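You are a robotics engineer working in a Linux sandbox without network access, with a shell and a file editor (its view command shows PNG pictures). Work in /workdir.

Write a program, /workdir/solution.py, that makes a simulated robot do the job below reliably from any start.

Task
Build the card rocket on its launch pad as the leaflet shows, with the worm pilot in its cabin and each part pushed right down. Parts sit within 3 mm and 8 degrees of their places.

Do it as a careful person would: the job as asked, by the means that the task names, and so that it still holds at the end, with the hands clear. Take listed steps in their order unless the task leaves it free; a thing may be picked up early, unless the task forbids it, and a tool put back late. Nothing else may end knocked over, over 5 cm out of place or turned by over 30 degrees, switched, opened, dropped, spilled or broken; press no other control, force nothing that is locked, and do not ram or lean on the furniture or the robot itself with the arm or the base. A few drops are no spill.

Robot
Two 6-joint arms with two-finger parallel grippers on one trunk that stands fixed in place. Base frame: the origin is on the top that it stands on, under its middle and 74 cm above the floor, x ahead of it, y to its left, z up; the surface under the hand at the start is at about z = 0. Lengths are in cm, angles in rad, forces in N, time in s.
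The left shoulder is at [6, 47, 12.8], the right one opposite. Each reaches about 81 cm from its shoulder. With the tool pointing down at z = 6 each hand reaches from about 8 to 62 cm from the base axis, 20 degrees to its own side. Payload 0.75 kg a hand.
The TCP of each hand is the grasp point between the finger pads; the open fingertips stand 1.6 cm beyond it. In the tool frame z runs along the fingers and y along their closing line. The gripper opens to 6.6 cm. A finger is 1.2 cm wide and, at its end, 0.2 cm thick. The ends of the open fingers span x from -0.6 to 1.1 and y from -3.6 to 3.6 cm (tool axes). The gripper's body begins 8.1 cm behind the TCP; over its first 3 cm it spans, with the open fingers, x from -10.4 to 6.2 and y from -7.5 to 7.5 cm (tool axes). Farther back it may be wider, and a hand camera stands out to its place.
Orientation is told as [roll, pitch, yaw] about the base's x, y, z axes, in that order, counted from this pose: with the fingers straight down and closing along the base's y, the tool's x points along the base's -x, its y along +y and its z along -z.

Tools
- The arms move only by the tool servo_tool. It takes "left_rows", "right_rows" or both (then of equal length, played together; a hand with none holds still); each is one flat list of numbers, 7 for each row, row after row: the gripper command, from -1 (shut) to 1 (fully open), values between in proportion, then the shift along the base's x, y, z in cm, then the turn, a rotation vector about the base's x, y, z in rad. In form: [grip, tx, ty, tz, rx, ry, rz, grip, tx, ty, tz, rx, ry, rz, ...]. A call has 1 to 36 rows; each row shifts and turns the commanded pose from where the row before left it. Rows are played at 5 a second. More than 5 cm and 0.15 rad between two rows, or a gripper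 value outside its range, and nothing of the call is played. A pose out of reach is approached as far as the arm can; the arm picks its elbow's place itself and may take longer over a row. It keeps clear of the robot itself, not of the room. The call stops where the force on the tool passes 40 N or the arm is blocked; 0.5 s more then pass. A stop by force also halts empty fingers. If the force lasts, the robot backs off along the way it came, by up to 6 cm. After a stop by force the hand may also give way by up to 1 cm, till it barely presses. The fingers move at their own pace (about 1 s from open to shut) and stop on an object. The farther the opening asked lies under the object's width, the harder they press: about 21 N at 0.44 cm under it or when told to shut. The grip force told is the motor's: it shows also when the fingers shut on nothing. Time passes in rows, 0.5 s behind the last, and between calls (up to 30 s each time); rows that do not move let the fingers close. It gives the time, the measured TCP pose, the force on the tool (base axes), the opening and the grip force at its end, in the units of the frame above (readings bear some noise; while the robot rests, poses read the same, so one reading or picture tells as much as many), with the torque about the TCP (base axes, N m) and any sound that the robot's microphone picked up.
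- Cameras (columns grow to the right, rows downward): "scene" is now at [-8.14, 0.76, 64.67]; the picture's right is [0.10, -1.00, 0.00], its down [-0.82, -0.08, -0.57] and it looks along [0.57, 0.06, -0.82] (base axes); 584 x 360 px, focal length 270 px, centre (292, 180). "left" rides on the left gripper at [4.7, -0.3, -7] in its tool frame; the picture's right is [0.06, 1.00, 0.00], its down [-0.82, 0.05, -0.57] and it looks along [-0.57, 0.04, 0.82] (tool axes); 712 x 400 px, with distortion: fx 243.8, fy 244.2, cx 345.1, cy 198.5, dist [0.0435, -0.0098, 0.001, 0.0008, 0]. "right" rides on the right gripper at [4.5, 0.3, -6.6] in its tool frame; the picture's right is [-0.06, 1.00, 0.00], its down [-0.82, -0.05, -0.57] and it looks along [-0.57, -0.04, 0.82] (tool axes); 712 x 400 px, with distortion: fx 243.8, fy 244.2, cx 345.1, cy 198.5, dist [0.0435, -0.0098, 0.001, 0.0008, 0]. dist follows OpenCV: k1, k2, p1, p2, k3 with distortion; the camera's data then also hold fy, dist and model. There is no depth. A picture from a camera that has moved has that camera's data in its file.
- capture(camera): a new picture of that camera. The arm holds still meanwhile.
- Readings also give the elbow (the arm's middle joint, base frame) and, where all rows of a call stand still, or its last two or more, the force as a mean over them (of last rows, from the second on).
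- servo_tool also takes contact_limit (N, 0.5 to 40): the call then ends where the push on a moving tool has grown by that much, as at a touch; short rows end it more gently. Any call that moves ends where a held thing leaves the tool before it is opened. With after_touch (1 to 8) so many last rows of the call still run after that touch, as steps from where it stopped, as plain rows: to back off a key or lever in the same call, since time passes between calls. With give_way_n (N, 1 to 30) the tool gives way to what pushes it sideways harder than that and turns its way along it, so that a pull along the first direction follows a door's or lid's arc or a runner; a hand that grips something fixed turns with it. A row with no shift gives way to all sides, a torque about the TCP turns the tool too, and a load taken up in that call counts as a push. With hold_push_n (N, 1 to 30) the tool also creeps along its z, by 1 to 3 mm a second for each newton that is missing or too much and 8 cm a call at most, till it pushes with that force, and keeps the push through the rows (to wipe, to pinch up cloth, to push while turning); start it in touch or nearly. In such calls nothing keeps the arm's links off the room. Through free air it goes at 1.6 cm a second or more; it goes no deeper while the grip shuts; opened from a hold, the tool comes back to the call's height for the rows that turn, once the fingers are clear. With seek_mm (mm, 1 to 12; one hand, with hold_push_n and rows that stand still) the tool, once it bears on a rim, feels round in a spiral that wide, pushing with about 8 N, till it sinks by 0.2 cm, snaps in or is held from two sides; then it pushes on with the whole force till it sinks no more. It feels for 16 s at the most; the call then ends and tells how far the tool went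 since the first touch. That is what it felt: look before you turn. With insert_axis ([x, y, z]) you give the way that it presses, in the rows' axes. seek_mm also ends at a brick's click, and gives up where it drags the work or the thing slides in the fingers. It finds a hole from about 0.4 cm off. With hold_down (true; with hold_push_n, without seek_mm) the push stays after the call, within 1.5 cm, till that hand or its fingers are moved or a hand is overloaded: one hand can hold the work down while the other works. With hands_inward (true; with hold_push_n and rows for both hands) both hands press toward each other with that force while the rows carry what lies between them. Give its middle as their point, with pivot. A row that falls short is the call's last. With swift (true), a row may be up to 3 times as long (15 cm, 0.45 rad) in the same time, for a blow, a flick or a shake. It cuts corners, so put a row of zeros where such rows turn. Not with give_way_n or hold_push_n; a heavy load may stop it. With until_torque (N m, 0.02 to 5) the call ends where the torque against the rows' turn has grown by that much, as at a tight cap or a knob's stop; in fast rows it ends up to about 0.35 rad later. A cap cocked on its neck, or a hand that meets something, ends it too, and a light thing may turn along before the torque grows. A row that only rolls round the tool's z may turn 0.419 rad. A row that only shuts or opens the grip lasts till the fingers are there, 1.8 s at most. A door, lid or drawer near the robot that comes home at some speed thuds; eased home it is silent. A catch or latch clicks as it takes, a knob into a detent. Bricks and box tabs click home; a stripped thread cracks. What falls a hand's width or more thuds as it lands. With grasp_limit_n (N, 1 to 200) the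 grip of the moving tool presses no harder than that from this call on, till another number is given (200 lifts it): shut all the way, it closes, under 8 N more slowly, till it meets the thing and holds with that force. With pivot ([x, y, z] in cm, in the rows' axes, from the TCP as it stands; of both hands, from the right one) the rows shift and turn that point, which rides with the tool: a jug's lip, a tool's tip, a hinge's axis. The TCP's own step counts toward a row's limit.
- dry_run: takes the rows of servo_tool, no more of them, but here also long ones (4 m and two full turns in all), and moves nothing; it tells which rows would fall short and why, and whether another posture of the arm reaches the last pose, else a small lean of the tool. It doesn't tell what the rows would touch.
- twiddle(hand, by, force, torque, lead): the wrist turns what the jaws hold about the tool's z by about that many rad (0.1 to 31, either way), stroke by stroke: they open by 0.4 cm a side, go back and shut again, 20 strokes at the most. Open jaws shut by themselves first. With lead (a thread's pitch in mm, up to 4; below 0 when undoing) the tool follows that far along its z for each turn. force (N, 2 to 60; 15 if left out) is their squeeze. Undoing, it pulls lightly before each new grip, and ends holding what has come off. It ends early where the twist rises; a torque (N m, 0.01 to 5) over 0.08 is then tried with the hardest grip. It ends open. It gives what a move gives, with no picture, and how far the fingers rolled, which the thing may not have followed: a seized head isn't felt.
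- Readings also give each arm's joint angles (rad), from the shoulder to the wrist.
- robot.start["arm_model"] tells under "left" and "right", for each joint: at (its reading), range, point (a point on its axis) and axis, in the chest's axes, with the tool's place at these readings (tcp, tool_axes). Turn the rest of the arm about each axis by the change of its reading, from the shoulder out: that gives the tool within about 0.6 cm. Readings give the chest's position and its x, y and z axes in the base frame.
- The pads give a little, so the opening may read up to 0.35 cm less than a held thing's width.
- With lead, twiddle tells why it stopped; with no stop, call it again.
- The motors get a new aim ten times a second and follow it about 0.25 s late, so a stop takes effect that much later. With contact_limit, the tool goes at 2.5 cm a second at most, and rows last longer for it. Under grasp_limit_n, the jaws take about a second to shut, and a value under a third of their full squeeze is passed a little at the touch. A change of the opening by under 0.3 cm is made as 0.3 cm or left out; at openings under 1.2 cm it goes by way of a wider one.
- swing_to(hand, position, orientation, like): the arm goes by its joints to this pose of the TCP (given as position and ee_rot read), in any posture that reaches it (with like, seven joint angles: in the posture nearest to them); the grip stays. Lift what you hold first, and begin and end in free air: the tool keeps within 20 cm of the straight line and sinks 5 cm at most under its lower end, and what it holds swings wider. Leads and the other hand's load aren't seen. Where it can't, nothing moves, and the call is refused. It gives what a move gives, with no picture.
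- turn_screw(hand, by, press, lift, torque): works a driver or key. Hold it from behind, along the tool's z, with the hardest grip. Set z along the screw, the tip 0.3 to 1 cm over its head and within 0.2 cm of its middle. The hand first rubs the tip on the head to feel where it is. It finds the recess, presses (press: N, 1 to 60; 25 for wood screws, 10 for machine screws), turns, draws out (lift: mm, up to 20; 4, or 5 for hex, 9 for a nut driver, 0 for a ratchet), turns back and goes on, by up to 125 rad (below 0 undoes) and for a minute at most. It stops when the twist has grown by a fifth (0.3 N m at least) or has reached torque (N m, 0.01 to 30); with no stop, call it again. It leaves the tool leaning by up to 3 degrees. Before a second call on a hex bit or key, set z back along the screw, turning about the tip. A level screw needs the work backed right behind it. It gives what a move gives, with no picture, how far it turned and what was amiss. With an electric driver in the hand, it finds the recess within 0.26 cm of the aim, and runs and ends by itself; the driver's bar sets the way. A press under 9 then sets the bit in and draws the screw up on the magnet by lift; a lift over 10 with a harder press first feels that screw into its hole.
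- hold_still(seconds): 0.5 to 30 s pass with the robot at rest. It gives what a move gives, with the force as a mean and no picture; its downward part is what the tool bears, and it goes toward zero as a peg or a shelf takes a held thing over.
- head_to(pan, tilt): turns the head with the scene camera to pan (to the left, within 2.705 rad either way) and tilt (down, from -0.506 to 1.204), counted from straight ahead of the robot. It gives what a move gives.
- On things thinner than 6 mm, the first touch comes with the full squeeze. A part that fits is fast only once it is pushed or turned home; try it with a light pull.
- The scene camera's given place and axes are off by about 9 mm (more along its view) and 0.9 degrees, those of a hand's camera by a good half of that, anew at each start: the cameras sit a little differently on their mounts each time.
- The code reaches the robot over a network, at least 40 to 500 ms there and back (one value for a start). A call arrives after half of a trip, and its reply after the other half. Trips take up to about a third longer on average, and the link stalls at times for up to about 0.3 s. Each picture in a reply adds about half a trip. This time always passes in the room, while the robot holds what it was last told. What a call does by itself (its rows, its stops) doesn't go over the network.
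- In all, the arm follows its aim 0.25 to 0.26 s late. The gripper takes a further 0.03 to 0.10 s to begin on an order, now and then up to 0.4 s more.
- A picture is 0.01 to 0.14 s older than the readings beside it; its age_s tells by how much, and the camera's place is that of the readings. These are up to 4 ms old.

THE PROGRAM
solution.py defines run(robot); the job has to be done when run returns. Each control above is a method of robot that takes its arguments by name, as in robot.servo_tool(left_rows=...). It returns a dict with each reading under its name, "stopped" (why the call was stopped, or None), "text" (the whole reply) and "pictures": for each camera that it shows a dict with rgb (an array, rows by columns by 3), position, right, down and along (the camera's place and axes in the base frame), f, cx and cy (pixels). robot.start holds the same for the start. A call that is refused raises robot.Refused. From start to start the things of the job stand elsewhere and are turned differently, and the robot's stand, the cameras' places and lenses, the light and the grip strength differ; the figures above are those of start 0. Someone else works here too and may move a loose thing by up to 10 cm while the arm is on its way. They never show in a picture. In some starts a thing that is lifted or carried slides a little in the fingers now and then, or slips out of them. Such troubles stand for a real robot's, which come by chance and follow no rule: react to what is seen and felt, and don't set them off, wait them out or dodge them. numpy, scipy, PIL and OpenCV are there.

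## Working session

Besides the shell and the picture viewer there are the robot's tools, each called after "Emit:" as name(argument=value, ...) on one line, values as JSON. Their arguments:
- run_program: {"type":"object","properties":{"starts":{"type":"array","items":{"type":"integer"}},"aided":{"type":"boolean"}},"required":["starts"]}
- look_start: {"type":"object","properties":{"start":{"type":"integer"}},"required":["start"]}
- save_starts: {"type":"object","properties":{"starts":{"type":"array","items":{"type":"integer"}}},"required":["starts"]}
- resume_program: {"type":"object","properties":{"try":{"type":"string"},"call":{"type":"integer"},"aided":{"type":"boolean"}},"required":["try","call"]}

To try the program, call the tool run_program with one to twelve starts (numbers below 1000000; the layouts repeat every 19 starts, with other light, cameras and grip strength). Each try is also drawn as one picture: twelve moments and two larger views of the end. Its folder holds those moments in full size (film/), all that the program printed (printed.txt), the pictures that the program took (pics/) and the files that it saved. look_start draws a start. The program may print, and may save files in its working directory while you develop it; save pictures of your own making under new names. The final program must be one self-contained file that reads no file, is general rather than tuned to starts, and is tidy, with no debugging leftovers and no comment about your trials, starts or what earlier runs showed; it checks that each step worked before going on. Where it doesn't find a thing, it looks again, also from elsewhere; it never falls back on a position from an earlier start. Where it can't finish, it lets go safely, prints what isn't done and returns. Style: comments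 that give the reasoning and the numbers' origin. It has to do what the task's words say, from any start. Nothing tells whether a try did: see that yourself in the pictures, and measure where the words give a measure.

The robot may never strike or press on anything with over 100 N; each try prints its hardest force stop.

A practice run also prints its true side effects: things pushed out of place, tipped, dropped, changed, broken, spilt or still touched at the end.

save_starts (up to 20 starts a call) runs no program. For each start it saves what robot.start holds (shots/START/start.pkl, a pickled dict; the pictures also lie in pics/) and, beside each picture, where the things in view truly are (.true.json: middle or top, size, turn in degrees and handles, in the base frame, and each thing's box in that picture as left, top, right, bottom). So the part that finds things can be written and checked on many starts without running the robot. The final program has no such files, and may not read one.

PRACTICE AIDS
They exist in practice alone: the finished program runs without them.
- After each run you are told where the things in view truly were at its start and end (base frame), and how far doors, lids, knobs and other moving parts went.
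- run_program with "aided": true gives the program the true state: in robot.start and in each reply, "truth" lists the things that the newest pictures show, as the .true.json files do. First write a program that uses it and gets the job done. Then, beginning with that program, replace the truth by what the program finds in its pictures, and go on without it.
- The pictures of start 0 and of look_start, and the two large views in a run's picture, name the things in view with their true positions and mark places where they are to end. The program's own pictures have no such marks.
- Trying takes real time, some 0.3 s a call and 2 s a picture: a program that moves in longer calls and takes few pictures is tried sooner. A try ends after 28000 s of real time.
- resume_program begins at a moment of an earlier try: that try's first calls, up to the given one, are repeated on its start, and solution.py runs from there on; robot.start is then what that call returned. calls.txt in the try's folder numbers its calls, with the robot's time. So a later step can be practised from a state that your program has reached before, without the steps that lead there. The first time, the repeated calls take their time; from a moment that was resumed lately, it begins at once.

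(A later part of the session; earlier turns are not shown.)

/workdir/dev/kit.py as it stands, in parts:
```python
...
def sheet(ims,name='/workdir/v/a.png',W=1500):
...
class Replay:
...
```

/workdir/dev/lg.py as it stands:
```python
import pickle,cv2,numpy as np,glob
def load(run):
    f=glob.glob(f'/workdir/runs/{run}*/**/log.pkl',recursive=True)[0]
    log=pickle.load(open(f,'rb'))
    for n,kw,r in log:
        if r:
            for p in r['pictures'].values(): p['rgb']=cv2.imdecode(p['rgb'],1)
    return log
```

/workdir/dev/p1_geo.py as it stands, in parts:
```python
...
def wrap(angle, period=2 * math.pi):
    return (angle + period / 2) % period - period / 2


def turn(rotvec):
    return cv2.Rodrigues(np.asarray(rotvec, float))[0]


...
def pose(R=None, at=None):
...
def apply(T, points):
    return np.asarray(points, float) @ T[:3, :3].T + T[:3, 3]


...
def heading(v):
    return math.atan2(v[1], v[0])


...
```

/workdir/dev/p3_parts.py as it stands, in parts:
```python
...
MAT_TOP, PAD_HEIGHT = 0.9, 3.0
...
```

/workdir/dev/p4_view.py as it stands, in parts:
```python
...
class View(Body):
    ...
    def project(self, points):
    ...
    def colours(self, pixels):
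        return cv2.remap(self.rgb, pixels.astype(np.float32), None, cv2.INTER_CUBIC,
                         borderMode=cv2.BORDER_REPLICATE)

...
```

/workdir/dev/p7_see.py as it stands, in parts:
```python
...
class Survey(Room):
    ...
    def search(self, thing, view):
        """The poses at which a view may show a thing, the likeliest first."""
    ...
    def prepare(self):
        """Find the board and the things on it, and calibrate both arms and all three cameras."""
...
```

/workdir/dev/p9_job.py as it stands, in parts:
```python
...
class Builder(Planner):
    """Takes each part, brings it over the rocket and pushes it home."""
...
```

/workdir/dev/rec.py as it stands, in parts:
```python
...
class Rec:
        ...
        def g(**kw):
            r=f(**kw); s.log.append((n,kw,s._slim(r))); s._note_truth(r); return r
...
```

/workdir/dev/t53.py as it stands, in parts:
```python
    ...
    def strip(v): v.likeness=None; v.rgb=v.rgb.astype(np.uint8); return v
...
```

View /workdir/v/a.png

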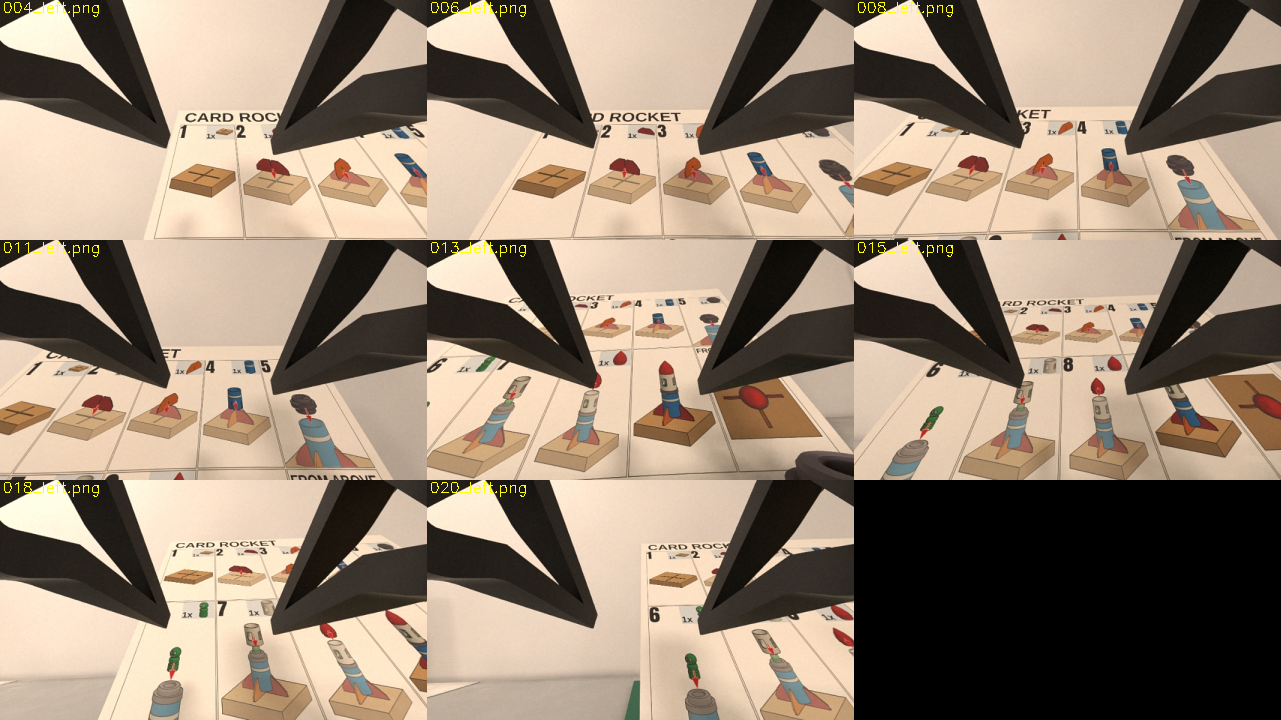

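```bash
cd /workdir; python3 - <<'EOF'
import glob,re,numpy as np
for f in sorted(glob.glob('runs/02[23]_*/out.txt')):
    out=[]
    for l in open(f):
        if 'in hand' in l:
            m=re.search(r'in hand (\S+) \[(.*)\] (\S+)',l); g=np.array(m.group(2).split(),float)
            if np.abs(g[:3]).max()>0.3 or np.abs(g[3:5]).max()>0.08 or float(m.group(1))<0.6: out.append(l.strip())
        if 'measure' in l:
            m=re.search(r'part \[(.*?)\]',l); g=np.array(m.group(1).split(),float)
            if np.abs(g[:3]).max()>0.5 or np.abs(g[3:5]).max()>0.1: out.append(l.strip()[:60]+' '+m.group(0))
    print(f); print('\n'.join('   '+o for o in out))
EOF
grep -B12 -A3 TROUBLE runs/023_start47/out.txt | cut -c1-200; python3 - <<'EOF'
import json,glob
for n in (1,5,16,17):
    T=json.load(open(glob.glob(f'/workdir/shots/{n}/pics/*scene*.true.json')[0])); T=T if isinstance(T,list) else T.get('things',T)
    print(n,[(t['name'],t['yaw']) for t in T if 'pad' in t['name'] or 'board' in t['name']])
EOF
```

```text
runs/022_start40/out.txt
   [63] measure 0.98/441 0.96/169 0.98/441 0.96/169 0.94/140 0. part [ 0.012 -0.096  0.58   0.002 -0.001 -0.001]
   [63] measure 0.98/442 0.98/167 0.98/442 0.98/167 0.94/139 0. part [ 0.007  0.917 -0.108  0.249 -0.001 -0.003]
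   [63] measure 0.98/441 0.98/169 0.98/441 0.98/169 0.94/138 0. part [ 0.002 -0.889 -0.156 -0.23  -0.001  0.001]
   [63] measure 0.98/442 0.96/169 0.98/442 0.96/169 0.94/138 0. part [ 0.     0.118 -0.588  0.001 -0.001 -0.001]
   [63] measure 0.98/442 0.97/169 0.98/442 0.97/169 0.94/138 0. part [ 0.006  0.009 -0.698  0.001 -0.001 -0.001]
   [132] measure 0.91/272 0.90/171 0.92/72 0.71/83 0.59/101 0.9 part [-0.059  0.009  0.542  0.001  0.003 -0.002]
   [132] measure 0.91/268 0.91/171 0.92/72 0.70/83 0.65/99 0.94 part [ 0.981  0.007  0.354  0.    -0.244 -0.001]
   [132] measure 0.85/293 0.89/171 0.90/72 0.71/83 0.61/100 0.9 part [-0.723  0.005 -0.647  0.001  0.249 -0.002]
   [132] measure 0.97/252 0.91/171 0.90/72 0.71/83 0.61/100 0.9 part [ 0.192  0.006 -0.623  0.001  0.003 -0.002]
   [132] measure 0.94/263 0.91/171 0.92/72 0.70/83 0.64/99 0.94 part [ 0.068  0.007 -0.735  0.001  0.004 -0.002]
   [132] measure 0.98/252 0.86/165 0.94/65 0.77/78 0.68/104 0.3 part [ 0.042 -0.181 -0.7   -0.024  0.014 -0.018]
   [219] in hand 0.767 [-0.138 -0.037  0.444  0.021 -0.032 -0.004] 5.12
   [223] measure 0.87/189 0.98/129 0.77/194 0.93/154 0.70/206 0 part [ 0.326  0.348 -0.026  0.174 -0.163 -0.001]
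   [223] measure 0.86/189 0.98/129 0.77/194 0.93/154 0.72/207 0 part [ 0.053  0.059 -0.581 -0.003  0.004 -0.   ]
   [304] measure 0.87/167 0.97/74 0.84/147 1.00/89 0.64/112 0.9 part [-0.126 -0.074  0.576 -0.001  0.    -0.01 ]
   [304] measure 0.85/167 0.99/73 0.79/145 1.00/89 0.35/127 0.9 part [ 0.476  0.228 -0.122  0.1   -0.169  0.027]
   [304] measure 0.86/166 0.99/73 0.81/145 1.00/89 0.47/116 0.8 part [-0.522 -0.262  0.015 -0.093  0.191 -0.005]
   [304] measure 0.87/167 0.99/73 0.81/148 1.00/89 0.65/116 0.9 part [ 0.129  0.061 -0.572  0.001 -0.002 -0.009]
   [304] measure 0.87/166 0.99/73 0.81/148 1.00/89 0.63/115 0.9 part [-0.001 -0.006 -0.689  0.001 -0.002 -0.011]
   [310] measure 0.94/145 1.00/71 0.73/156 0.94/89 0.61/117 0.9 part [-0.183 -0.079  0.579  0.    -0.     0.001]
   [310] measure 0.94/145 1.00/71 0.71/157 0.94/89 0.62/117 0.9 part [ 0.532  0.239 -0.085  0.104 -0.227 -0.013]
   [310] measure 0.94/145 1.00/71 0.72/158 0.94/88 0.35/110 0.7 part [-0.498 -0.191 -0.039 -0.022  0.139  0.016]
   [310] measure 0.93/146 0.99/71 0.74/155 0.95/91 0.61/119 1.0 part [ 0.156  0.067 -0.531  0.007 -0.002 -0.022]
   [310] measure 0.93/146 1.00/70 0.75/157 0.94/89 0.61/116 1.0 part [-0.02  -0.008 -0.661  0.007 -0.002 -0.022]
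   [328] measure 0.85/156 1.00/72 0.72/154 0.95/76 0.55/87 0.44 part [-0.182 -0.081  0.557 -0.008  0.014  0.004]
   [328] measure 0.85/156 1.00/72 0.72/155 0.95/76 0.48/88 0.56 part [ 0.167  0.062 -0.508 -0.004 -0.001 -0.003]
runs/022_start42/out.txt
   [58] measure 1.00/386 0.95/277 1.00/386 0.95/277 0.98/117 0. part [-0.012  0.053 -0.744 -0.014  0.002  0.003]
   [79] measure 0.95/372 0.98/248 0.95/372 0.98/248 0.49/119 0. part [-0.01  -0.136  0.572 -0.006  0.001 -0.001]
   [79] measure 0.99/357 0.99/248 0.99/357 0.99/248 0.54/131 0. part [ 0.044  0.997 -0.095  0.24  -0.009  0.001]
   [79] measure 0.99/359 0.98/248 0.99/359 0.98/248 0.53/116 0. part [-0.041 -0.996 -0.173 -0.25   0.01  -0.001]
   [79] measure 0.99/358 0.98/249 0.99/358 0.98/249 0.54/133 0. part [ 0.019  0.125 -0.588 -0.007 -0.001 -0.001]
   [79] measure 0.99/358 0.98/249 0.99/358 0.98/249 0.55/132 0. part [ 0.009 -0.01  -0.703 -0.007 -0.001 -0.001]
   [79] measure 0.99/357 0.99/244 0.99/357 0.99/244 0.45/125 0. part [ 0.015 -0.013 -0.643 -0.004 -0.    -0.002]
   [83] measure 0.99/277 1.00/250 0.99/277 1.00/250 0.65/102 0. part [ 0.026  0.046 -0.87  -0.004 -0.018  0.001]
   [115] measure 0.82/319 0.96/192 0.99/80 0.82/71 0.94/180 0.6 part [-0.098  0.004  0.613  0.001  0.003 -0.   ]
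   [115] measure 0.81/319 0.96/193 0.98/81 0.83/71 0.96/106 0.6 part [ 0.817 -0.005 -0.544 -0.004 -0.245 -0.004]
   [115] measure 0.82/317 0.96/194 0.99/80 0.82/71 0.92/180 0.6 part [-0.903  0.028  0.39   0.008  0.25   0.001]
   [115] measure 0.81/320 0.96/193 0.98/81 0.82/71 0.93/181 0.6 part [ 0.131  0.006 -0.553  0.001  0.002 -0.001]
   [115] measure 0.81/319 0.96/193 0.98/81 0.82/71 0.92/181 0.6 part [ 0.017  0.005 -0.663  0.001  0.001 -0.001]
   [115] measure 0.81/318 0.96/190 0.98/81 0.82/71 0.95/182 0.6 part [ 0.017  0.005 -1.358  0.001  0.001 -0.   ]
   [143] measure 0.88/396 0.96/188 0.90/143 0.83/60 0.58/118 0. part [-0.226 -0.008  0.58  -0.004  0.013  0.   ]
   [143] measure 0.88/395 0.95/190 0.89/144 0.80/56 0.54/109 0. part [ 0.63  -0.004 -0.566 -0.002 -0.14  -0.   ]
   [143] measure 0.89/392 0.96/189 0.90/143 0.81/59 0.70/120 0. part [-1.016  0.01   0.356  0.003  0.254  0.   ]
   [143] measure 0.88/396 0.96/189 0.90/143 0.82/60 0.62/117 0. part [ 0.014 -0.007 -0.585 -0.003  0.011  0.   ]
   [143] measure 0.88/395 0.96/189 0.90/143 0.83/59 0.66/118 0. part [-0.106 -0.005 -0.696 -0.003  0.011 -0.   ]
   [143] measure 0.90/391 0.97/183 0.98/129 0.88/41 0.42/116 0. part [-0.082 -0.019 -0.572  0.004 -0.006 -0.002]
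   [169] in hand 0.707 [ 0.187  0.049 -0.126 -0.113  0.003  0.019] 4.59
   [203] in hand 0.776 [ 0.406  0.024  0.371 -0.004  0.099 -0.002] 4.55
   [215] measure 0.82/194 0.98/206 0.81/26 0.93/46 0.69/194 0.7 part [ 0.256 -1.3   -0.126 -0.244 -0.044 -0.003]
   [215] measure 0.82/196 0.98/206 0.83/24 0.91/45 0.67/200 0.7 part [-0.237  1.286 -0.155  0.245  0.049 -0.007]
   [215] measure 0.81/196 0.98/205 0.80/25 0.93/46 0.66/196 0.7 part [ 0.006 -0.004 -0.672  0.     0.004 -0.004]
   [215] measure 0.79/194 0.97/207 0.81/27 0.91/46 0.64/198 0.7 part [ 0.009 -0.008 -1.371 -0.001  0.003 -0.006]
   [234] measure 0.80/261 0.96/200 0.30/30 0.91/33 0.65/188 0.9 part [ 0.08  -0.534  0.481 -0.024 -0.009  0.009]
   [234] measure 0.80/260 0.96/203 0.35/31 0.88/33 0.65/196 0.8 part [ 0.235 -1.409 -0.161 -0.267 -0.036 -0.116]
   [234] measure 0.80/261 0.91/201 0.30/30 0.88/33 0.63/186 0.9 part [-0.216  1.14  -0.122  0.219  0.036  0.008]
   [234] measure 0.79/261 0.94/200 0.30/30 0.91/33 0.65/185 0.9 part [ 0.016 -0.151 -0.672 -0.025 -0.009  0.008]
   [234] measure 0.79/233 0.92/208 0.36/33 0.81/36 0.21/206 0.4 part [ 0.015 -0.121 -0.812 -0.025 -0.009  0.012]
   [238] measure 0.90/228 0.90/167 0.59/51 0.88/33 0.63/216 0.3 part [-0.005 -0.038 -1.478  0.002 -0.005  0.003]
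   [262] measure 0.90/183 1.00/98 0.73/156 0.95/156 0.69/194 0. part [-0.038 -0.062  0.605 -0.005  0.006  0.   ]
   [262] measure 0.91/182 0.99/100 0.73/156 0.95/153 0.65/193 0 part [ 0.239  0.422 -0.045  0.206 -0.118 -0.004]
   [262] measure 0.90/182 1.00/100 0.76/155 0.95/156 0.68/196 0 part [ 0.007  0.03  -0.583 -0.006  0.006  0.   ]
   [262] measure 0.90/182 1.00/99 0.76/154 0.95/156 0.68/196 0. part [-0.017 -0.018 -0.685 -0.006  0.006  0.   ]
   [270] measure 0.92/184 0.97/103 0.71/166 0.97/149 0.66/191 0 part [-0.033 -0.043  0.594  0.001 -0.002  0.   ]
   [270] measure 0.92/184 0.98/103 0.72/165 0.97/148 0.63/193 0 part [ 0.261  0.432 -0.053  0.211 -0.125  0.003]
   [270] measure 0.92/184 0.97/103 0.72/166 0.97/149 0.64/196 0 part [ 0.046  0.04  -0.592 -0.002 -0.002 -0.   ]
   [270] measure 0.92/184 0.97/103 0.72/166 0.97/149 0.64/196 0 part [ 0.006 -0.004 -0.695 -0.001 -0.002 -0.   ]
   [338] measure 0.87/181 0.99/71 0.72/117 0.96/71 0.68/72 0.62 part [ 0.063 -0.005  0.546  0.    -0.018 -0.013]
   [338] measure 0.87/181 1.00/69 0.82/100 0.94/69 0.61/72 0.18 part [ 0.348 -0.161 -0.049 -0.069 -0.181 -0.017]
   [338] measure 0.89/181 1.00/69 0.69/119 0.96/70 0.49/90 0.41 part [-0.085  0.075  0.067  0.034  0.107  0.026]
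   [338] measure 0.87/181 0.99/70 0.69/118 0.97/71 0.75/73 0.56 part [ 0.132 -0.03  -0.569 -0.005 -0.022 -0.003]
   [338] measure 0.87/181 1.00/69 0.69/118 0.97/70 0.69/74 0.56 part [ 0.091 -0.016 -0.669 -0.005 -0.025 -0.008]
   [415] in hand 0.932 [ 0.199 -0.008  0.944  0.008 -0.034 -0.001] 4.4
runs/022_start46/out.txt
   [144] measure 0.91/299 0.98/203 0.92/131 0.90/59 0.52/111 0. part [-0.069  0.009  0.636 -0.     0.002 -0.002]
   [144] measure 0.91/299 0.97/199 0.94/122 0.85/55 0.56/111 0. part [ 0.633  0.038 -0.291  0.003 -0.142 -0.005]
   [144] measure 0.91/297 0.98/203 0.92/127 0.85/60 0.51/110 0. part [-0.902  0.016  0.456  0.     0.206  0.004]
   [144] measure 0.98/304 0.94/201 0.93/128 0.88/58 0.57/110 0. part [-0.009  0.025 -0.531 -0.002 -0.001 -0.002]
   [144] measure 0.98/304 0.94/200 0.93/128 0.88/58 0.56/109 0. part [-0.057  0.013 -0.633 -0.002 -0.001 -0.002]
   [174] measure 0.81/221 0.94/200 1.00/28 0.76/109 0.65/280 0. part [-0.092  0.167  0.626  0.011 -0.004  0.018]
   [174] measure 0.82/220 0.94/201 1.00/28 0.75/109 0.65/279 0. part [ 0.839 -0.796 -0.064 -0.168 -0.176  0.012]
   [174] measure 0.81/221 0.95/200 1.00/28 0.76/108 0.67/278 0. part [-0.835  0.98  -0.168  0.191  0.169  0.022]
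   [174] measure 0.82/220 0.95/200 1.00/28 0.75/110 0.67/282 0. part [ 0.085  0.024 -0.547  0.012 -0.004  0.021]
   [174] measure 0.81/220 0.94/200 1.00/28 0.75/110 0.67/281 0. part [-0.003  0.101 -0.658  0.011 -0.004  0.022]
   [174] measure 0.79/223 0.94/203 0.90/31 0.73/109 0.16/285 0. part [-0.031  0.111 -0.501  0.002 -0.011  0.027]
   [181] measure 0.81/231 0.93/183 0.97/29 0.79/90 0.63/281 0.8 part [-0.073  0.094  0.599 -0.    -0.001  0.006]
   [181] measure 0.82/230 0.91/185 0.97/29 0.79/91 0.65/280 0.8 part [ 0.836 -0.883 -0.105 -0.182 -0.172  0.01 ]
   [181] measure 0.81/231 0.91/185 0.97/29 0.79/90 0.62/280 0.8 part [-0.832  0.891 -0.177  0.181  0.171  0.003]
   [181] measure 0.82/230 0.93/183 0.97/29 0.79/91 0.64/263 0.8 part [ 0.067 -0.089 -0.575 -0.001  0.     0.004]
   [181] measure 0.82/230 0.93/183 0.97/29 0.79/91 0.64/280 0.8 part [ 0.     0.008 -0.685 -0.    -0.001  0.007]
   [232] measure 0.89/181 1.00/67 0.75/155 0.84/164 0.67/199 0. part [-0.017 -0.04   0.594  0.002  0.001 -0.   ]
   [232] measure 0.89/179 0.93/67 0.75/155 0.87/163 0.65/197 0. part [ 0.174  0.422 -0.083  0.228 -0.094 -0.003]
   [232] measure 0.89/181 0.93/68 0.75/154 0.86/163 0.66/196 0. part [ 0.015  0.048 -0.598  0.001  0.002 -0.   ]
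   [232] measure 0.89/180 0.93/68 0.75/155 0.86/163 0.66/197 0. part [-0.001  0.003 -0.7    0.001  0.001 -0.   ]
   [240] measure 0.90/176 0.99/70 0.74/154 0.90/134 0.66/198 0. part [-0.033 -0.038  0.588  0.004  0.001  0.   ]
   [240] measure 0.90/176 0.99/71 0.74/152 0.90/134 0.63/195 0. part [ 0.175  0.425 -0.076  0.229 -0.095  0.001]
   [240] measure 0.90/176 0.97/71 0.75/153 0.90/134 0.68/197 0. part [ 0.026  0.059 -0.601  0.003  0.002  0.   ]
   [240] measure 0.91/176 0.96/73 0.77/154 0.90/136 0.67/197 0. part [-0.004  0.009 -0.704  0.003  0.002  0.   ]
   [253] measure 0.94/191 0.95/74 0.86/134 0.90/115 0.78/196 0. part [-0.035 -0.067  0.598 -0.007  0.002 -0.   ]
   [253] measure 0.91/191 0.92/76 0.86/134 0.89/116 0.75/196 0. part [ 0.173  0.405 -0.06   0.219 -0.093  0.001]
   [253] measure 0.92/191 0.95/75 0.86/134 0.89/116 0.77/196 0. part [ 0.029  0.039 -0.589 -0.009  0.002 -0.   ]
   [253] measure 0.93/191 0.96/76 0.86/133 0.88/114 0.79/195 0. part [-0.004 -0.014 -0.694 -0.008  0.002 -0.   ]
   [314] in hand 0.583 [-0.033  0.008  0.164  0.01   0.019  0.023] 2.07
   [369] measure 0.95/192 0.98/99 0.74/102 0.94/77 0.75/64 0.44 part [-0.015 -0.007  0.514  0.005  0.012  0.006]
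   [369] measure 0.96/192 0.99/99 0.83/82 0.94/69 0.68/62 0.31/ part [ 0.245 -0.038 -0.063 -0.048 -0.152  0.009]
   [369] measure 0.96/192 0.99/98 0.72/105 0.87/78 0.58/83 0.25 part [-0.33   0.063 -0.117  0.06   0.174 -0.005]
   [369] measure 0.96/192 0.99/98 0.74/103 0.94/77 0.66/65 0.62 part [-0.021  0.016 -0.565 -0.001 -0.004 -0.   ]
   [369] measure 0.96/192 0.99/98 0.74/104 0.95/76 0.70/63 0.69 part [-0.049  0.01  -0.644 -0.     0.002 -0.001]
   [373] measure 0.96/205 0.98/101 0.75/130 0.88/78 0.68/65 0.8 part [-0.061 -0.078 -0.657  0.007  0.015 -0.003]
runs/022_start56/out.txt
   [83] measure 0.92/388 0.99/203 0.92/388 0.99/203 1.00/53 0.6 part [ 0.005 -0.131  0.547 -0.003  0.    -0.002]
   [83] measure 0.92/389 0.99/204 0.92/389 0.99/204 0.93/56 0.5 part [ 0.034  0.889 -0.11   0.194 -0.005 -0.003]
   [83] measure 0.92/390 0.99/203 0.92/390 0.99/203 1.00/52 0.4 part [-0.01  -0.854 -0.165 -0.24   0.005 -0.001]
   [83] measure 0.92/389 0.99/203 0.92/389 0.99/203 1.00/53 0.5 part [ 0.004  0.123 -0.602 -0.004  0.001 -0.001]
   [83] measure 0.92/389 0.99/203 0.92/389 0.99/203 1.00/53 0.5 part [-0.001 -0.003 -0.715 -0.004  0.001 -0.001]
   [83] measure 0.99/337 0.99/198 0.99/337 0.99/198 0.69/106 0. part [-0.032  0.101 -0.558 -0.003 -0.009 -0.002]
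   [174] measure 0.89/227 0.97/187 0.92/51 0.94/64 0.66/270 0.9 part [-0.181  0.197  0.62   0.     0.011  0.006]
   [174] measure 0.90/227 0.96/187 0.92/51 0.94/64 0.62/272 0.8 part [ 0.534 -1.023 -0.081 -0.214 -0.116  0.012]
   [174] measure 0.90/227 0.96/187 0.92/51 0.91/65 0.62/270 0.8 part [-0.682  1.145 -0.141  0.218  0.133  0.007]
   [174] measure 0.90/227 0.96/186 0.92/51 0.94/64 0.64/273 0.8 part [-0.011 -0.094 -0.528  0.     0.011  0.007]
   [174] measure 0.90/227 0.96/187 0.92/51 0.94/64 0.64/273 0.8 part [-0.099  0.053 -0.652  0.001  0.011  0.008]
   [174] measure 0.86/238 0.91/198 0.84/56 0.76/75 0.18/267 0.4 part [-0.071 -0.019 -0.591 -0.01  -0.01  -0.011]
   [186] measure 0.86/239 0.97/188 0.86/50 0.86/56 0.66/273 0.8 part [-0.097  0.156  0.571  0.     0.     0.   ]
   [186] measure 0.85/238 0.97/187 0.86/50 0.84/56 0.66/272 0.8 part [ 0.589 -1.081 -0.121 -0.218 -0.12  -0.002]
   [186] measure 0.87/239 0.97/189 0.86/50 0.88/56 0.70/269 0.8 part [-0.589  1.078 -0.188  0.219  0.119  0.001]
   [186] measure 0.85/239 0.97/187 0.86/50 0.84/56 0.66/273 0.8 part [ 0.085 -0.152 -0.568  0.001  0.     0.001]
   [186] measure 0.85/239 0.97/187 0.86/50 0.84/56 0.66/273 0.8 part [-0.011  0.002 -0.697  0.001  0.     0.   ]
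   [250] measure 0.94/174 0.96/120 0.75/159 0.89/129 0.63/188 0 part [-0.019 -0.046  0.6   -0.001 -0.002  0.   ]
   [250] measure 0.94/174 0.96/121 0.76/159 0.90/127 0.64/188 0 part [ 0.169  0.435 -0.052  0.228 -0.088  0.002]
   [250] measure 0.94/174 0.97/119 0.76/159 0.90/127 0.63/189 0 part [ 0.025  0.037 -0.592 -0.002 -0.002  0.   ]
   [250] measure 0.94/174 0.96/119 0.75/159 0.90/127 0.62/189 0 part [ 0.003 -0.007 -0.693 -0.002 -0.002  0.   ]
   [263] measure 0.92/178 0.96/128 0.80/152 0.91/126 0.64/189 0 part [-0.011 -0.045  0.596  0.005 -0.002 -0.   ]
   [263] measure 0.93/178 0.95/128 0.79/151 0.92/125 0.65/188 0 part [ 0.171  0.45  -0.048  0.234 -0.089 -0.003]
   [263] measure 0.93/178 0.95/128 0.80/152 0.92/126 0.66/188 0 part [ 0.021  0.072 -0.594  0.005 -0.001 -0.   ]
   [263] measure 0.92/178 0.95/128 0.80/153 0.91/126 0.66/187 0 part [ 0.005  0.012 -0.698  0.005 -0.001 -0.   ]
   [312] measure 0.90/168 0.90/50 0.72/136 0.71/90 0.74/92 0.62 part [-0.091 -0.032  0.551 -0.002  0.004 -0.001]
   [312] measure 0.89/168 0.92/50 0.72/137 0.70/89 0.45/87 0.72 part [-0.506 -0.217 -0.101 -0.095  0.199  0.006]
< truncated lines 139-284 >
...  ]
   [275] measure 0.94/191 0.88/80 0.85/142 0.91/136 0.70/199 0. part [ 0.194  0.449 -0.028  0.225 -0.097  0.   ]
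   [275] measure 0.93/191 0.91/82 0.86/142 0.90/136 0.70/199 0. part [ 0.045  0.055 -0.597 -0.005 -0.004 -0.   ]
   [275] measure 0.95/190 0.91/80 0.86/141 0.89/136 0.69/200 0. part [ 0.015  0.001 -0.7   -0.004 -0.005 -0.   ]
   [299] in hand 0.551 [ 0.107 -0.032 -0.224 -0.056  0.053 -0.039] 2.06
   [301] in hand 0.543 [-0.047 -0.021  0.121  0.005 -0.02  -0.001] 2.06
   [343] measure 0.93/187 1.00/82 0.77/128 0.94/96 0.40/91 1.00 part [-0.398 -0.224 -0.152 -0.121  0.201 -0.01 ]
   [343] measure 0.94/186 1.00/82 0.78/129 0.94/96 0.64/92 1.00 part [ 0.005  0.    -0.692  0.004  0.007 -0.029]
   [343] measure 0.94/186 1.00/82 0.79/129 0.94/96 0.69/93 1.00 part [ 0.022  0.007 -0.786 -0.002  0.006 -0.004]
   [352] measure 0.95/195 1.00/82 0.77/119 0.93/88 0.70/94 0.96 part [-0.024 -0.013  0.618 -0.     0.    -0.003]
   [365] measure 0.96/200 0.99/82 0.70/119 0.92/78 0.54/72 0.44 part [-0.036 -0.059  0.517 -0.028  0.02   0.015]
   [365] measure 0.96/200 0.99/82 0.68/117 0.93/68 0.26/80 0.25 part [-0.208  0.015  0.064 -0.055  0.139  0.025]
   [365] measure 0.96/200 0.98/83 0.69/118 0.95/77 0.60/70 0.38 part [-0.002 -0.028 -0.507 -0.016  0.    -0.004]
runs/023_start52/out.txt
   [78] measure 0.86/332 0.99/250 0.86/332 0.99/250 0.57/129 0. part [ 0.095  0.079 -0.508 -0.001  0.006 -0.007]
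   [78] measure 0.82/332 0.98/249 0.82/332 0.98/249 0.50/129 0. part [-0.093 -0.049 -0.91  -0.005  0.013 -0.007]
   [140] measure 0.88/397 0.99/204 0.95/145 0.95/62 0.65/75 0.8 part [-0.088 -0.025  0.602 -0.004  0.007  0.002]
   [140] measure 0.89/395 0.99/205 0.94/143 0.98/59 0.66/74 0.7 part [ 0.828  0.03  -0.573  0.009 -0.232  0.   ]
   [140] measure 0.88/390 0.99/203 0.96/143 0.90/61 0.63/71 0.4 part [-0.81  -0.054  0.419 -0.009  0.095  0.011]
   [140] measure 0.88/397 1.00/203 0.96/143 0.95/59 0.70/73 0.8 part [ 0.053 -0.012 -0.57  -0.004  0.003  0.002]
   [140] measure 0.88/397 1.00/203 0.94/144 0.93/60 0.72/74 0.8 part [-0.016 -0.018 -0.673 -0.004  0.003  0.002]
   [222] measure 0.90/184 0.99/94 0.76/176 0.85/163 0.66/210 0. part [ 0.168  0.302 -0.063  0.21  -0.116 -0.004]
   [222] measure 0.90/185 0.97/92 0.77/175 0.84/164 0.64/211 0. part [ 0.02   0.034 -0.594 -0.004  0.001  0.   ]
   [232] measure 0.93/188 0.97/102 0.76/176 0.91/143 0.63/209 0 part [-0.024 -0.023  0.587  0.009 -0.003 -0.   ]
   [232] measure 0.93/188 0.98/103 0.76/176 0.91/142 0.63/210 0 part [ 0.182  0.336 -0.078  0.223 -0.12  -0.001]
   [232] measure 0.92/188 0.98/102 0.77/176 0.91/142 0.63/211 0 part [ 0.046  0.069 -0.605  0.007 -0.003 -0.   ]
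   [232] measure 0.93/190 0.98/102 0.69/181 0.90/143 0.31/207 0 part [-0.114 -0.314 -0.496 -0.166  0.068  0.   ]
   [297] measure 0.83/196 0.92/65 0.76/133 0.79/71 0.62/85 0.67 part [-0.053 -0.002  0.573  0.008 -0.011 -0.001]
   [297] measure 0.82/197 0.94/66 0.81/124 0.79/70 0.59/86 0.33 part [ 0.45   0.064 -0.143  0.028 -0.206 -0.019]
   [297] measure 0.82/197 0.97/64 0.76/135 0.82/71 0.57/82 0.62 part [ 0.172  0.037 -0.511  0.002 -0.03   0.005]
   [297] measure 0.82/197 0.92/66 0.77/132 0.80/70 0.54/84 0.61 part [ 0.063  0.01  -0.556  0.004 -0.041 -0.002]
runs/023_start53/out.txt
   [175] in hand 0.799 [ 0.255 -0.052  0.455  0.005  0.01  -0.013] 4.55
   [179] measure 0.87/204 0.85/185 0.95/37 0.86/58 0.69/303 0.8 part [-0.226  0.204  0.59  -0.     0.011 -0.01 ]
   [179] measure 0.88/203 0.86/184 0.95/37 0.86/58 0.68/306 0.8 part [ 0.648 -1.042 -0.113 -0.206 -0.129 -0.012]
   [179] measure 0.87/204 0.85/183 0.94/36 0.86/58 0.69/305 0.8 part [-0.832  1.106 -0.151  0.205  0.152 -0.008]
   [179] measure 0.88/204 0.85/184 0.94/36 0.86/58 0.69/303 0.8 part [ 0.037 -0.136 -0.523  0.     0.011 -0.009]
   [179] measure 0.88/204 0.85/184 0.95/37 0.86/58 0.69/303 0.8 part [-0.098  0.035 -0.664  0.     0.011 -0.009]
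   [179] measure 0.84/212 0.85/184 0.92/38 0.83/60 0.19/304 0.4 part [-0.028 -0.057 -0.805 -0.005 -0.008 -0.03 ]
   [183] measure 0.90/197 0.82/190 0.97/40 0.65/68 0.68/303 0.8 part [-0.109  0.192  0.55   0.001 -0.002  0.001]
   [183] measure 0.88/195 0.83/189 0.98/41 0.61/66 0.68/306 0.8 part [ 0.691 -1.11  -0.141 -0.211 -0.133  0.001]
   [183] measure 0.89/196 0.82/190 0.97/40 0.66/67 0.70/305 0.8 part [-0.662  1.087 -0.198  0.211  0.129 -0.003]
   [208] measure 0.91/273 0.94/178 0.97/59 0.72/67 0.66/245 0.9 part [-0.123  0.212  0.597 -0.001 -0.     0.021]
   [208] measure 0.91/273 0.95/177 0.97/59 0.72/67 0.65/245 0.8 part [ 0.697 -1.097 -0.075 -0.211 -0.135  0.023]
   [208] measure 0.91/273 0.95/175 0.97/59 0.72/67 0.65/245 0.8 part [-0.686  1.117 -0.163  0.21   0.134  0.021]
   [208] measure 0.91/273 0.94/177 0.97/59 0.72/67 0.64/245 0.8 part [ 0.128 -0.183 -0.505 -0.001 -0.     0.023]
   [208] measure 0.91/273 0.94/177 0.97/59 0.72/67 0.65/245 0.9 part [ 0.004  0.016 -0.653 -0.    -0.     0.023]
   [232] in hand 0.784 [ 0.202  0.008  0.567 -0.001  0.03   0.   ] 5.03
   [236] measure 0.93/181 0.97/101 0.76/143 0.97/137 0.70/199 0 part [-0.019 -0.057  0.6   -0.006  0.004  0.   ]
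   [236] measure 0.91/180 0.99/100 0.76/142 0.99/137 0.68/197 0 part [ 0.27   0.504 -0.11   0.206 -0.11  -0.002]
   [236] measure 0.92/181 0.97/100 0.83/145 0.96/137 0.70/213 0 part [-0.032 -0.396 -0.029 -0.137 -0.023 -0.017]
   [236] measure 0.92/181 0.98/100 0.77/143 0.96/137 0.70/200 0 part [ 0.014  0.024 -0.591 -0.007  0.001  0.   ]
   [245] measure 0.89/175 0.99/104 0.77/164 0.97/148 0.66/199 0 part [-0.047 -0.053  0.576  0.002  0.005 -0.   ]
   [245] measure 0.90/174 0.98/103 0.78/164 0.97/148 0.63/199 0 part [ 0.272  0.542 -0.106  0.219 -0.11   0.001]
   [245] measure 0.89/175 1.00/105 0.77/165 0.97/148 0.66/199 0 part [-0.292 -0.529 -0.079 -0.216  0.119 -0.001]
   [245] measure 0.90/176 0.99/103 0.77/164 0.97/148 0.65/201 0 part [ 0.027  0.074 -0.608  0.001  0.005 -0.   ]
   [245] measure 0.90/176 0.98/103 0.77/165 0.97/148 0.65/201 0 part [-0.009  0.008 -0.712  0.001  0.004 -0.   ]
   [292] measure 0.83/175 1.00/41 0.74/133 0.74/93 0.73/97 0.70 part [-0.027 -0.001  0.542 -0.002  0.004  0.01 ]
   [292] measure 0.83/175 1.00/40 0.75/130 0.74/92 0.76/101 0.6 part [ 0.604  0.188 -0.105  0.075 -0.234  0.001]
   [292] measure 0.83/175 0.98/43 0.76/131 0.74/92 0.79/98 0.69 part [-0.581 -0.172 -0.107 -0.07   0.241 -0.003]
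   [292] measure 0.83/175 0.98/42 0.76/131 0.74/94 0.79/98 0.64 part [ 0.052  0.013 -0.604  0.002  0.001  0.001]
   [292] measure 0.83/175 0.98/41 0.76/131 0.73/92 0.78/98 0.64 part [ 0.001  0.005 -0.699  0.001  0.    -0.002]
   [308] measure 0.88/186 0.98/43 0.73/122 0.70/76 0.61/80 0.62 part [-0.035 -0.021  0.595  0.001 -0.007  0.006]
   [308] measure 0.88/186 0.95/44 0.72/126 0.66/77 0.53/78 0.56 part [-0.488 -0.155 -0.063 -0.065  0.205  0.001]
   [308] measure 0.87/186 0.93/43 0.72/124 0.71/75 0.62/78 0.65 part [ 0.071  0.038 -0.541  0.005 -0.011 -0.004]
   [312] measure 0.92/170 0.91/45 0.87/109 0.71/75 0.72/75 0.71 part [-0.011  0.104 -0.563  0.019  0.011  0.019]
   [378] in hand 0.765 [ 0.151  0.033 -0.353 -0.018  0.022 -0.021] 4.59
   [479] measure 0.93/146 0.00/0 0.67/144 0.87/135 0.71/133 0.5 part [-0.025 -0.04   0.572 -0.006  0.006  0.   ]
   [479] measure 0.93/146 0.00/0 0.67/143 0.84/137 0.74/133 0.6 part [ 0.322  0.316 -0.1    0.167 -0.166 -0.002]
   [479] measure 0.96/145 0.00/0 0.68/145 0.87/150 0.73/133 0.5 part [-0.304 -0.316 -0.043 -0.172  0.17   0.002]
   [479] measure 0.94/145 0.00/0 0.65/143 0.87/151 0.75/135 0.6 part [ 0.044  0.042 -0.605 -0.001  0.     0.   ]
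   [479] measure 0.94/145 0.00/0 0.65/142 0.87/151 0.75/130 0.5 part [ 0.016  0.003 -0.704 -0.001 -0.001  0.   ]
   [479] measure 0.96/145 0.00/0 0.63/141 0.82/165 0.13/143 0.3 part [-0.064 -0.06  -0.793 -0.032 -0.013  0.   ]
runs/023_start55/out.txt
   [76] measure 0.78/361 0.96/205 0.78/361 0.96/205 0.56/124 0. part [ 0.096  0.035 -0.909 -0.003  0.004 -0.006]
   [135] measure 0.98/211 0.91/163 0.67/60 0.91/56 0.46/74 0.94 part [-0.14  -0.056  0.535 -0.001 -0.001  0.005]
   [135] measure 0.97/214 0.91/163 0.65/60 0.91/56 0.50/74 0.91 part [ 0.821  0.394  0.366  0.103 -0.219  0.007]
   [135] measure 0.98/213 0.92/165 0.64/59 0.89/56 0.47/74 0.94 part [-0.751 -0.364 -0.662 -0.106  0.216  0.003]
   [135] measure 0.97/213 0.91/163 0.66/59 0.91/56 0.47/74 0.94 part [ 0.089  0.047 -0.626  0.     0.     0.005]
   [135] measure 0.97/216 0.91/163 0.67/61 0.96/56 0.49/73 0.93 part [-0.029 -0.001 -0.737  0.     0.001  0.005]
   [135] measure 0.94/222 0.90/153 0.68/59 0.89/44 0.62/99 0.38 part [-0.092  0.093 -0.538  0.     0.005  0.004]
   [163] measure 0.91/204 0.93/176 0.96/45 0.82/55 0.62/282 0.8 part [-0.039  0.121  0.613  0.     0.     0.008]
   [163] measure 0.91/204 0.93/175 0.98/43 0.79/57 0.61/283 0.8 part [ 0.661 -1.059 -0.149 -0.212 -0.13   0.016]
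   [163] measure 0.91/205 0.93/175 0.96/45 0.83/53 0.63/283 0.8 part [-0.658  1.117 -0.123  0.213  0.131  0.003]
   [163] measure 0.91/203 0.93/177 0.93/46 0.82/55 0.60/280 0.8 part [ 0.048 -0.067 -0.567  0.     0.     0.009]
   [163] measure 0.91/203 0.93/175 0.93/46 0.82/55 0.60/280 0.8 part [ 0.001  0.026 -0.675  0.     0.001  0.008]
   [163] measure 0.90/205 0.88/190 0.90/42 0.70/66 0.13/292 0.4 part [ 0.03   0.174 -0.606  0.009 -0.007  0.038]
   [168] measure 0.94/200 0.95/179 1.00/45 0.87/45 0.65/282 0.7 part [-0.091  0.08   0.58  -0.001  0.003 -0.011]
   [168] measure 0.94/199 0.95/179 1.00/45 0.84/44 0.65/283 0.7 part [ 0.622 -1.11  -0.156 -0.217 -0.123 -0.014]
   [168] measure 0.94/200 0.93/179 1.00/45 0.84/45 0.65/282 0.7 part [-0.666  1.076 -0.178  0.215  0.129 -0.007]
   [168] measure 0.94/200 0.94/179 1.00/45 0.87/45 0.66/283 0.7 part [ 0.038 -0.115 -0.595 -0.001  0.003 -0.012]
   [168] measure 0.94/200 0.94/180 1.00/45 0.87/45 0.66/282 0.7 part [-0.027 -0.018 -0.707 -0.001  0.003 -0.012]
   [168] measure 0.92/204 0.96/180 0.95/43 0.69/54 0.10/289 0.4 part [-0.022  0.145 -0.552  0.016 -0.014  0.021]
   [191] measure 0.95/221 0.95/163 0.98/57 0.79/33 0.64/272 0.8 part [-0.166  0.159  0.608  0.007  0.018 -0.014]
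   [191] measure 0.95/221 0.95/163 0.96/57 0.79/33 0.62/275 0.7 part [ 0.554 -1.042 -0.099 -0.208 -0.108 -0.017]
   [191] measure 0.94/223 0.96/159 0.98/58 0.78/32 0.60/274 0.5 part [-0.719  1.112 -0.185  0.209  0.158  0.113]
   [191] measure 0.95/221 0.94/163 0.96/57 0.79/33 0.65/274 0.7 part [-0.035 -0.056 -0.56   0.008  0.018 -0.018]
   [191] measure 0.95/221 0.95/162 0.98/58 0.79/33 0.65/273 0.7 part [-0.102  0.053 -0.675  0.008  0.018 -0.017]
   [221] measure 0.87/156 0.99/134 0.77/206 0.92/147 0.66/176 0 part [-0.083 -0.147  0.58   0.001  0.001 -0.   ]
   [221] measure 0.87/155 0.98/133 0.78/206 0.92/147 0.69/176 0 part [ 0.226  0.414 -0.059  0.217 -0.12  -0.003]
   [221] measure 0.86/156 0.99/135 0.78/205 0.92/148 0.66/180 0 part [-0.236 -0.422 -0.048 -0.218  0.121  0.002]
   [221] measure 0.86/156 0.99/134 0.77/206 0.92/148 0.66/177 0 part [ 0.076  0.143 -0.567 -0.     0.001 -0.   ]
   [225] measure 0.85/161 0.99/134 0.84/200 0.92/153 0.69/178 0 part [ 0.225  0.419 -0.052  0.219 -0.119  0.001]
   [225] measure 0.84/161 0.99/136 0.82/201 0.91/151 0.66/181 0 part [-0.224 -0.413 -0.066 -0.217  0.117 -0.002]
   [225] measure 0.86/161 0.99/136 0.82/200 0.91/151 0.66/179 0 part [ 0.098  0.162 -0.57   0.001 -0.001  0.   ]
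   [266] in hand 0.69 [-0.117  0.009 -0.168  0.001 -0.082  0.009] 2.0
   [270] measure 0.85/177 1.00/80 0.81/143 0.91/66 0.31/106 0.9 part [-0.244 -0.222 -0.131 -0.059  0.12   0.017]
   [270] measure 0.85/177 1.00/80 0.80/146 0.91/68 0.65/99 0.96 part [ 0.132  0.158 -0.655  0.005 -0.006  0.009]
   [270] measure 0.85/177 1.00/80 0.80/146 0.91/68 0.66/97 0.96 part [ 0.053  0.053 -0.768  0.005 -0.006  0.009]
   [295] measure 0.85/179 0.99/86 0.76/142 0.96/82 0.67/97 0.96 part [-0.072 -0.11   0.583 -0.002 -0.001 -0.006]
   [295] measure 0.86/175 1.00/86 0.76/142 0.96/82 0.36/103 0.9 part [-0.293 -0.317 -0.052 -0.069  0.115  0.007]
   [295] measure 0.85/176 0.99/86 0.75/141 0.96/82 0.64/96 0.83 part [ 0.074  0.077 -0.542  0.003 -0.002 -0.01 ]
   [295] measure 0.86/175 1.00/86 0.74/141 0.95/82 0.66/96 0.83 part [-0.01  -0.025 -0.651  0.002 -0.004 -0.006]
   [301] measure 0.85/183 1.00/86 0.75/126 0.97/76 0.59/73 0.25 part [-0.027 -0.037  0.512 -0.001 -0.008  0.021]
   [301] measure 0.86/183 1.00/87 0.76/125 0.97/76 0.62/72 0.06 part [ 0.082  0.094 -0.543  0.008 -0.011  0.   ]
   [377] measure 0.98/121 0.00/0 0.00/0 0.91/133 0.99/104 0.60/ part [-0.15  -0.179  0.596 -0.007  0.008 -0.   ]
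   [377] measure 0.98/121 0.00/0 0.00/0 0.89/133 0.99/106 0.54/ part [-0.341 -0.415 -0.022 -0.188  0.159 -0.006]
   [382] measure 0.98/124 0.00/0 0.00/0 0.83/137 0.98/105 0.58/ part [ 0.008 -0.073  0.508  0.048 -0.071  0.001]
   [382] measure 0.98/124 0.00/0 0.00/0 0.80/138 0.99/106 0.55/ part [-0.161 -0.292 -0.083 -0.139  0.082 -0.008]
   [382] measure 0.96/124 0.00/0 0.00/0 0.82/138 0.96/104 0.68/ part [ 0.252  0.258 -0.538  0.039 -0.048  0.001]
   [382] measure 0.95/125 0.00/0 0.00/0 0.82/136 0.98/104 0.68/ part [ 0.13   0.08  -0.713  0.038 -0.06   0.001]
   [382] measure 0.96/112 0.00/0 0.00/0 0.90/131 0.39/106 0.69/ part [ 0.119 -0.07  -1.105 -0.005 -0.051  0.   ]
   [389] measure 0.96/138 0.00/0 0.00/0 0.93/138 0.99/103 0.38/ part [-0.073 -0.106  0.525  0.02  -0.015  0.   ]
   [389] measure 0.97/141 0.00/0 0.00/0 0.84/153 0.96/103 0.38/ part [-0.235 -0.315 -0.123 -0.152  0.121 -0.002]
   [389] measure 0.95/138 0.00/0 0.00/0 0.93/138 0.97/103 0.44/ part [ 0.126  0.195 -0.582  0.015 -0.003  0.   ]
   [389] measure 0.94/139 0.00/0 0.00/0 0.94/136 0.97/103 0.44/ part [ 0.005  0.04  -0.708  0.016 -0.     0.   ]
   [389] measure 0.96/127 0.00/0 0.00/0 0.92/133 0.38/104 0.52/ part [ 0.056 -0.15  -1.071 -0.051 -0.015  0.   ]
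[207] placed slit tube [-0.024 -0.009 -0.011] 0.121 -0.2 [([0.1, 0.0, 0.0], 180.0, 0)]
[210]   there launch pad 0.927 [ 0.049 -0.017  0.   ]
[210]   there cabin deck 0.882 [-0.13  -0.093 -0.02 ]
[210]   there worm pilot 0.88 [-0.159 -0.181 -0.037]
[210]   there cabin tube 1.0 [0.099 0.159 0.103]
[210]   there nose cone 0.909 [-0.08  -0.078  0.019]
[213] inspect cabin deck 0.944 [ 16.264 -26.618   2.714] 0.212
[215] inspect cabin deck 0.894 [ 16.341 -26.554   2.735] 0.572
[215] plan cabin deck right 0.349 take [-0.032  0.084 -0.996] put [ 0.063  0.077 -0.995] [-0.629 -0.771 -0.1  ] at [31.548 -7.687 10.6  ] 1.0 6180 153
[218] hover 0.866 [-0.022  0.002 -0.011  0.002 -0.     0.   ]
[222] settled [ 0.004  0.036 -0.169] [ 0.     0.002 -0.013]
[223] took [0.132 0.014 0.023] 0.0
[224] TROUBLE the fingers did not get the cabin deck
[230]   there launch pad 0.92 [ 0.047 -0.016  0.   ]
[230]   there cabin deck 0.15 [-0.016 -0.303  0.104]
[230]   there worm pilot 0.84 [-0.165 -0.17  -0.035]
1 [('launch pad', 143.0), ('rocket project board', -80.0)]
5 [('launch pad', 160.0), ('rocket project board', -96.0)]
16 [('launch pad', 138.0), ('rocket project board', -88.0)]
17 [('launch pad', 117.0), ('rocket project board', -92.0)]
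```

```bash
cd /workdir; cat > dev/t61.py <<'EOF'
from kit import *
import kit
kit.LOG=lambda *a:None
ims=[]
for run in sys.argv[1:]:
    log=load(run); S=Builder(Replay(log)); keep={}
    orig=S.orient_pad
    def op(s): keep['s']=s; keep['pad']=S.pad.pose.copy(); orig(s)
    S.orient_pad=op; S.prepare()
    t=[t for t in log[0][2]['truth'] if t['name']=='launch pad'][0]
    k=round(wrap(math.radians(t['yaw'])-heading(keep['pad'][:,0]))/(math.pi/2))
    g=np.arange(-7.4,7.4,0.05); grid=np.stack(np.meshgrid(g,g[::-1],PAD_HEIGHT),-1)[:,:,0]@turn(k*math.pi/2*Z).T
    acc=[]
    for _,view,seen in keep['s']:
        im=view.colours(view.project(apply(seen,grid)))/view.white; acc.append(im/np.median(im.mean(2)))
    im=np.median(acc,axis=0).mean(2); pickle.dump(im,open(f'/tmp/pad_{run}.pkl','wb'))
    o=np.clip(128+(im-1)*600,0,255).astype(np.uint8); o=cv2.cvtColor(o,cv2.COLOR_GRAY2BGR); cv2.putText(o,f'{run} {t["yaw"]}',(2,12),0,.45,(0,0,255),1); ims.append(o)
sheet(ims,W=1250)
EOF
cd dev; time python3 t61.py 023_start55 023_start45 023_start47 022_start40
```

```text
real	0m51.924s
user	1m12.137s
sys	0m0.705s
```

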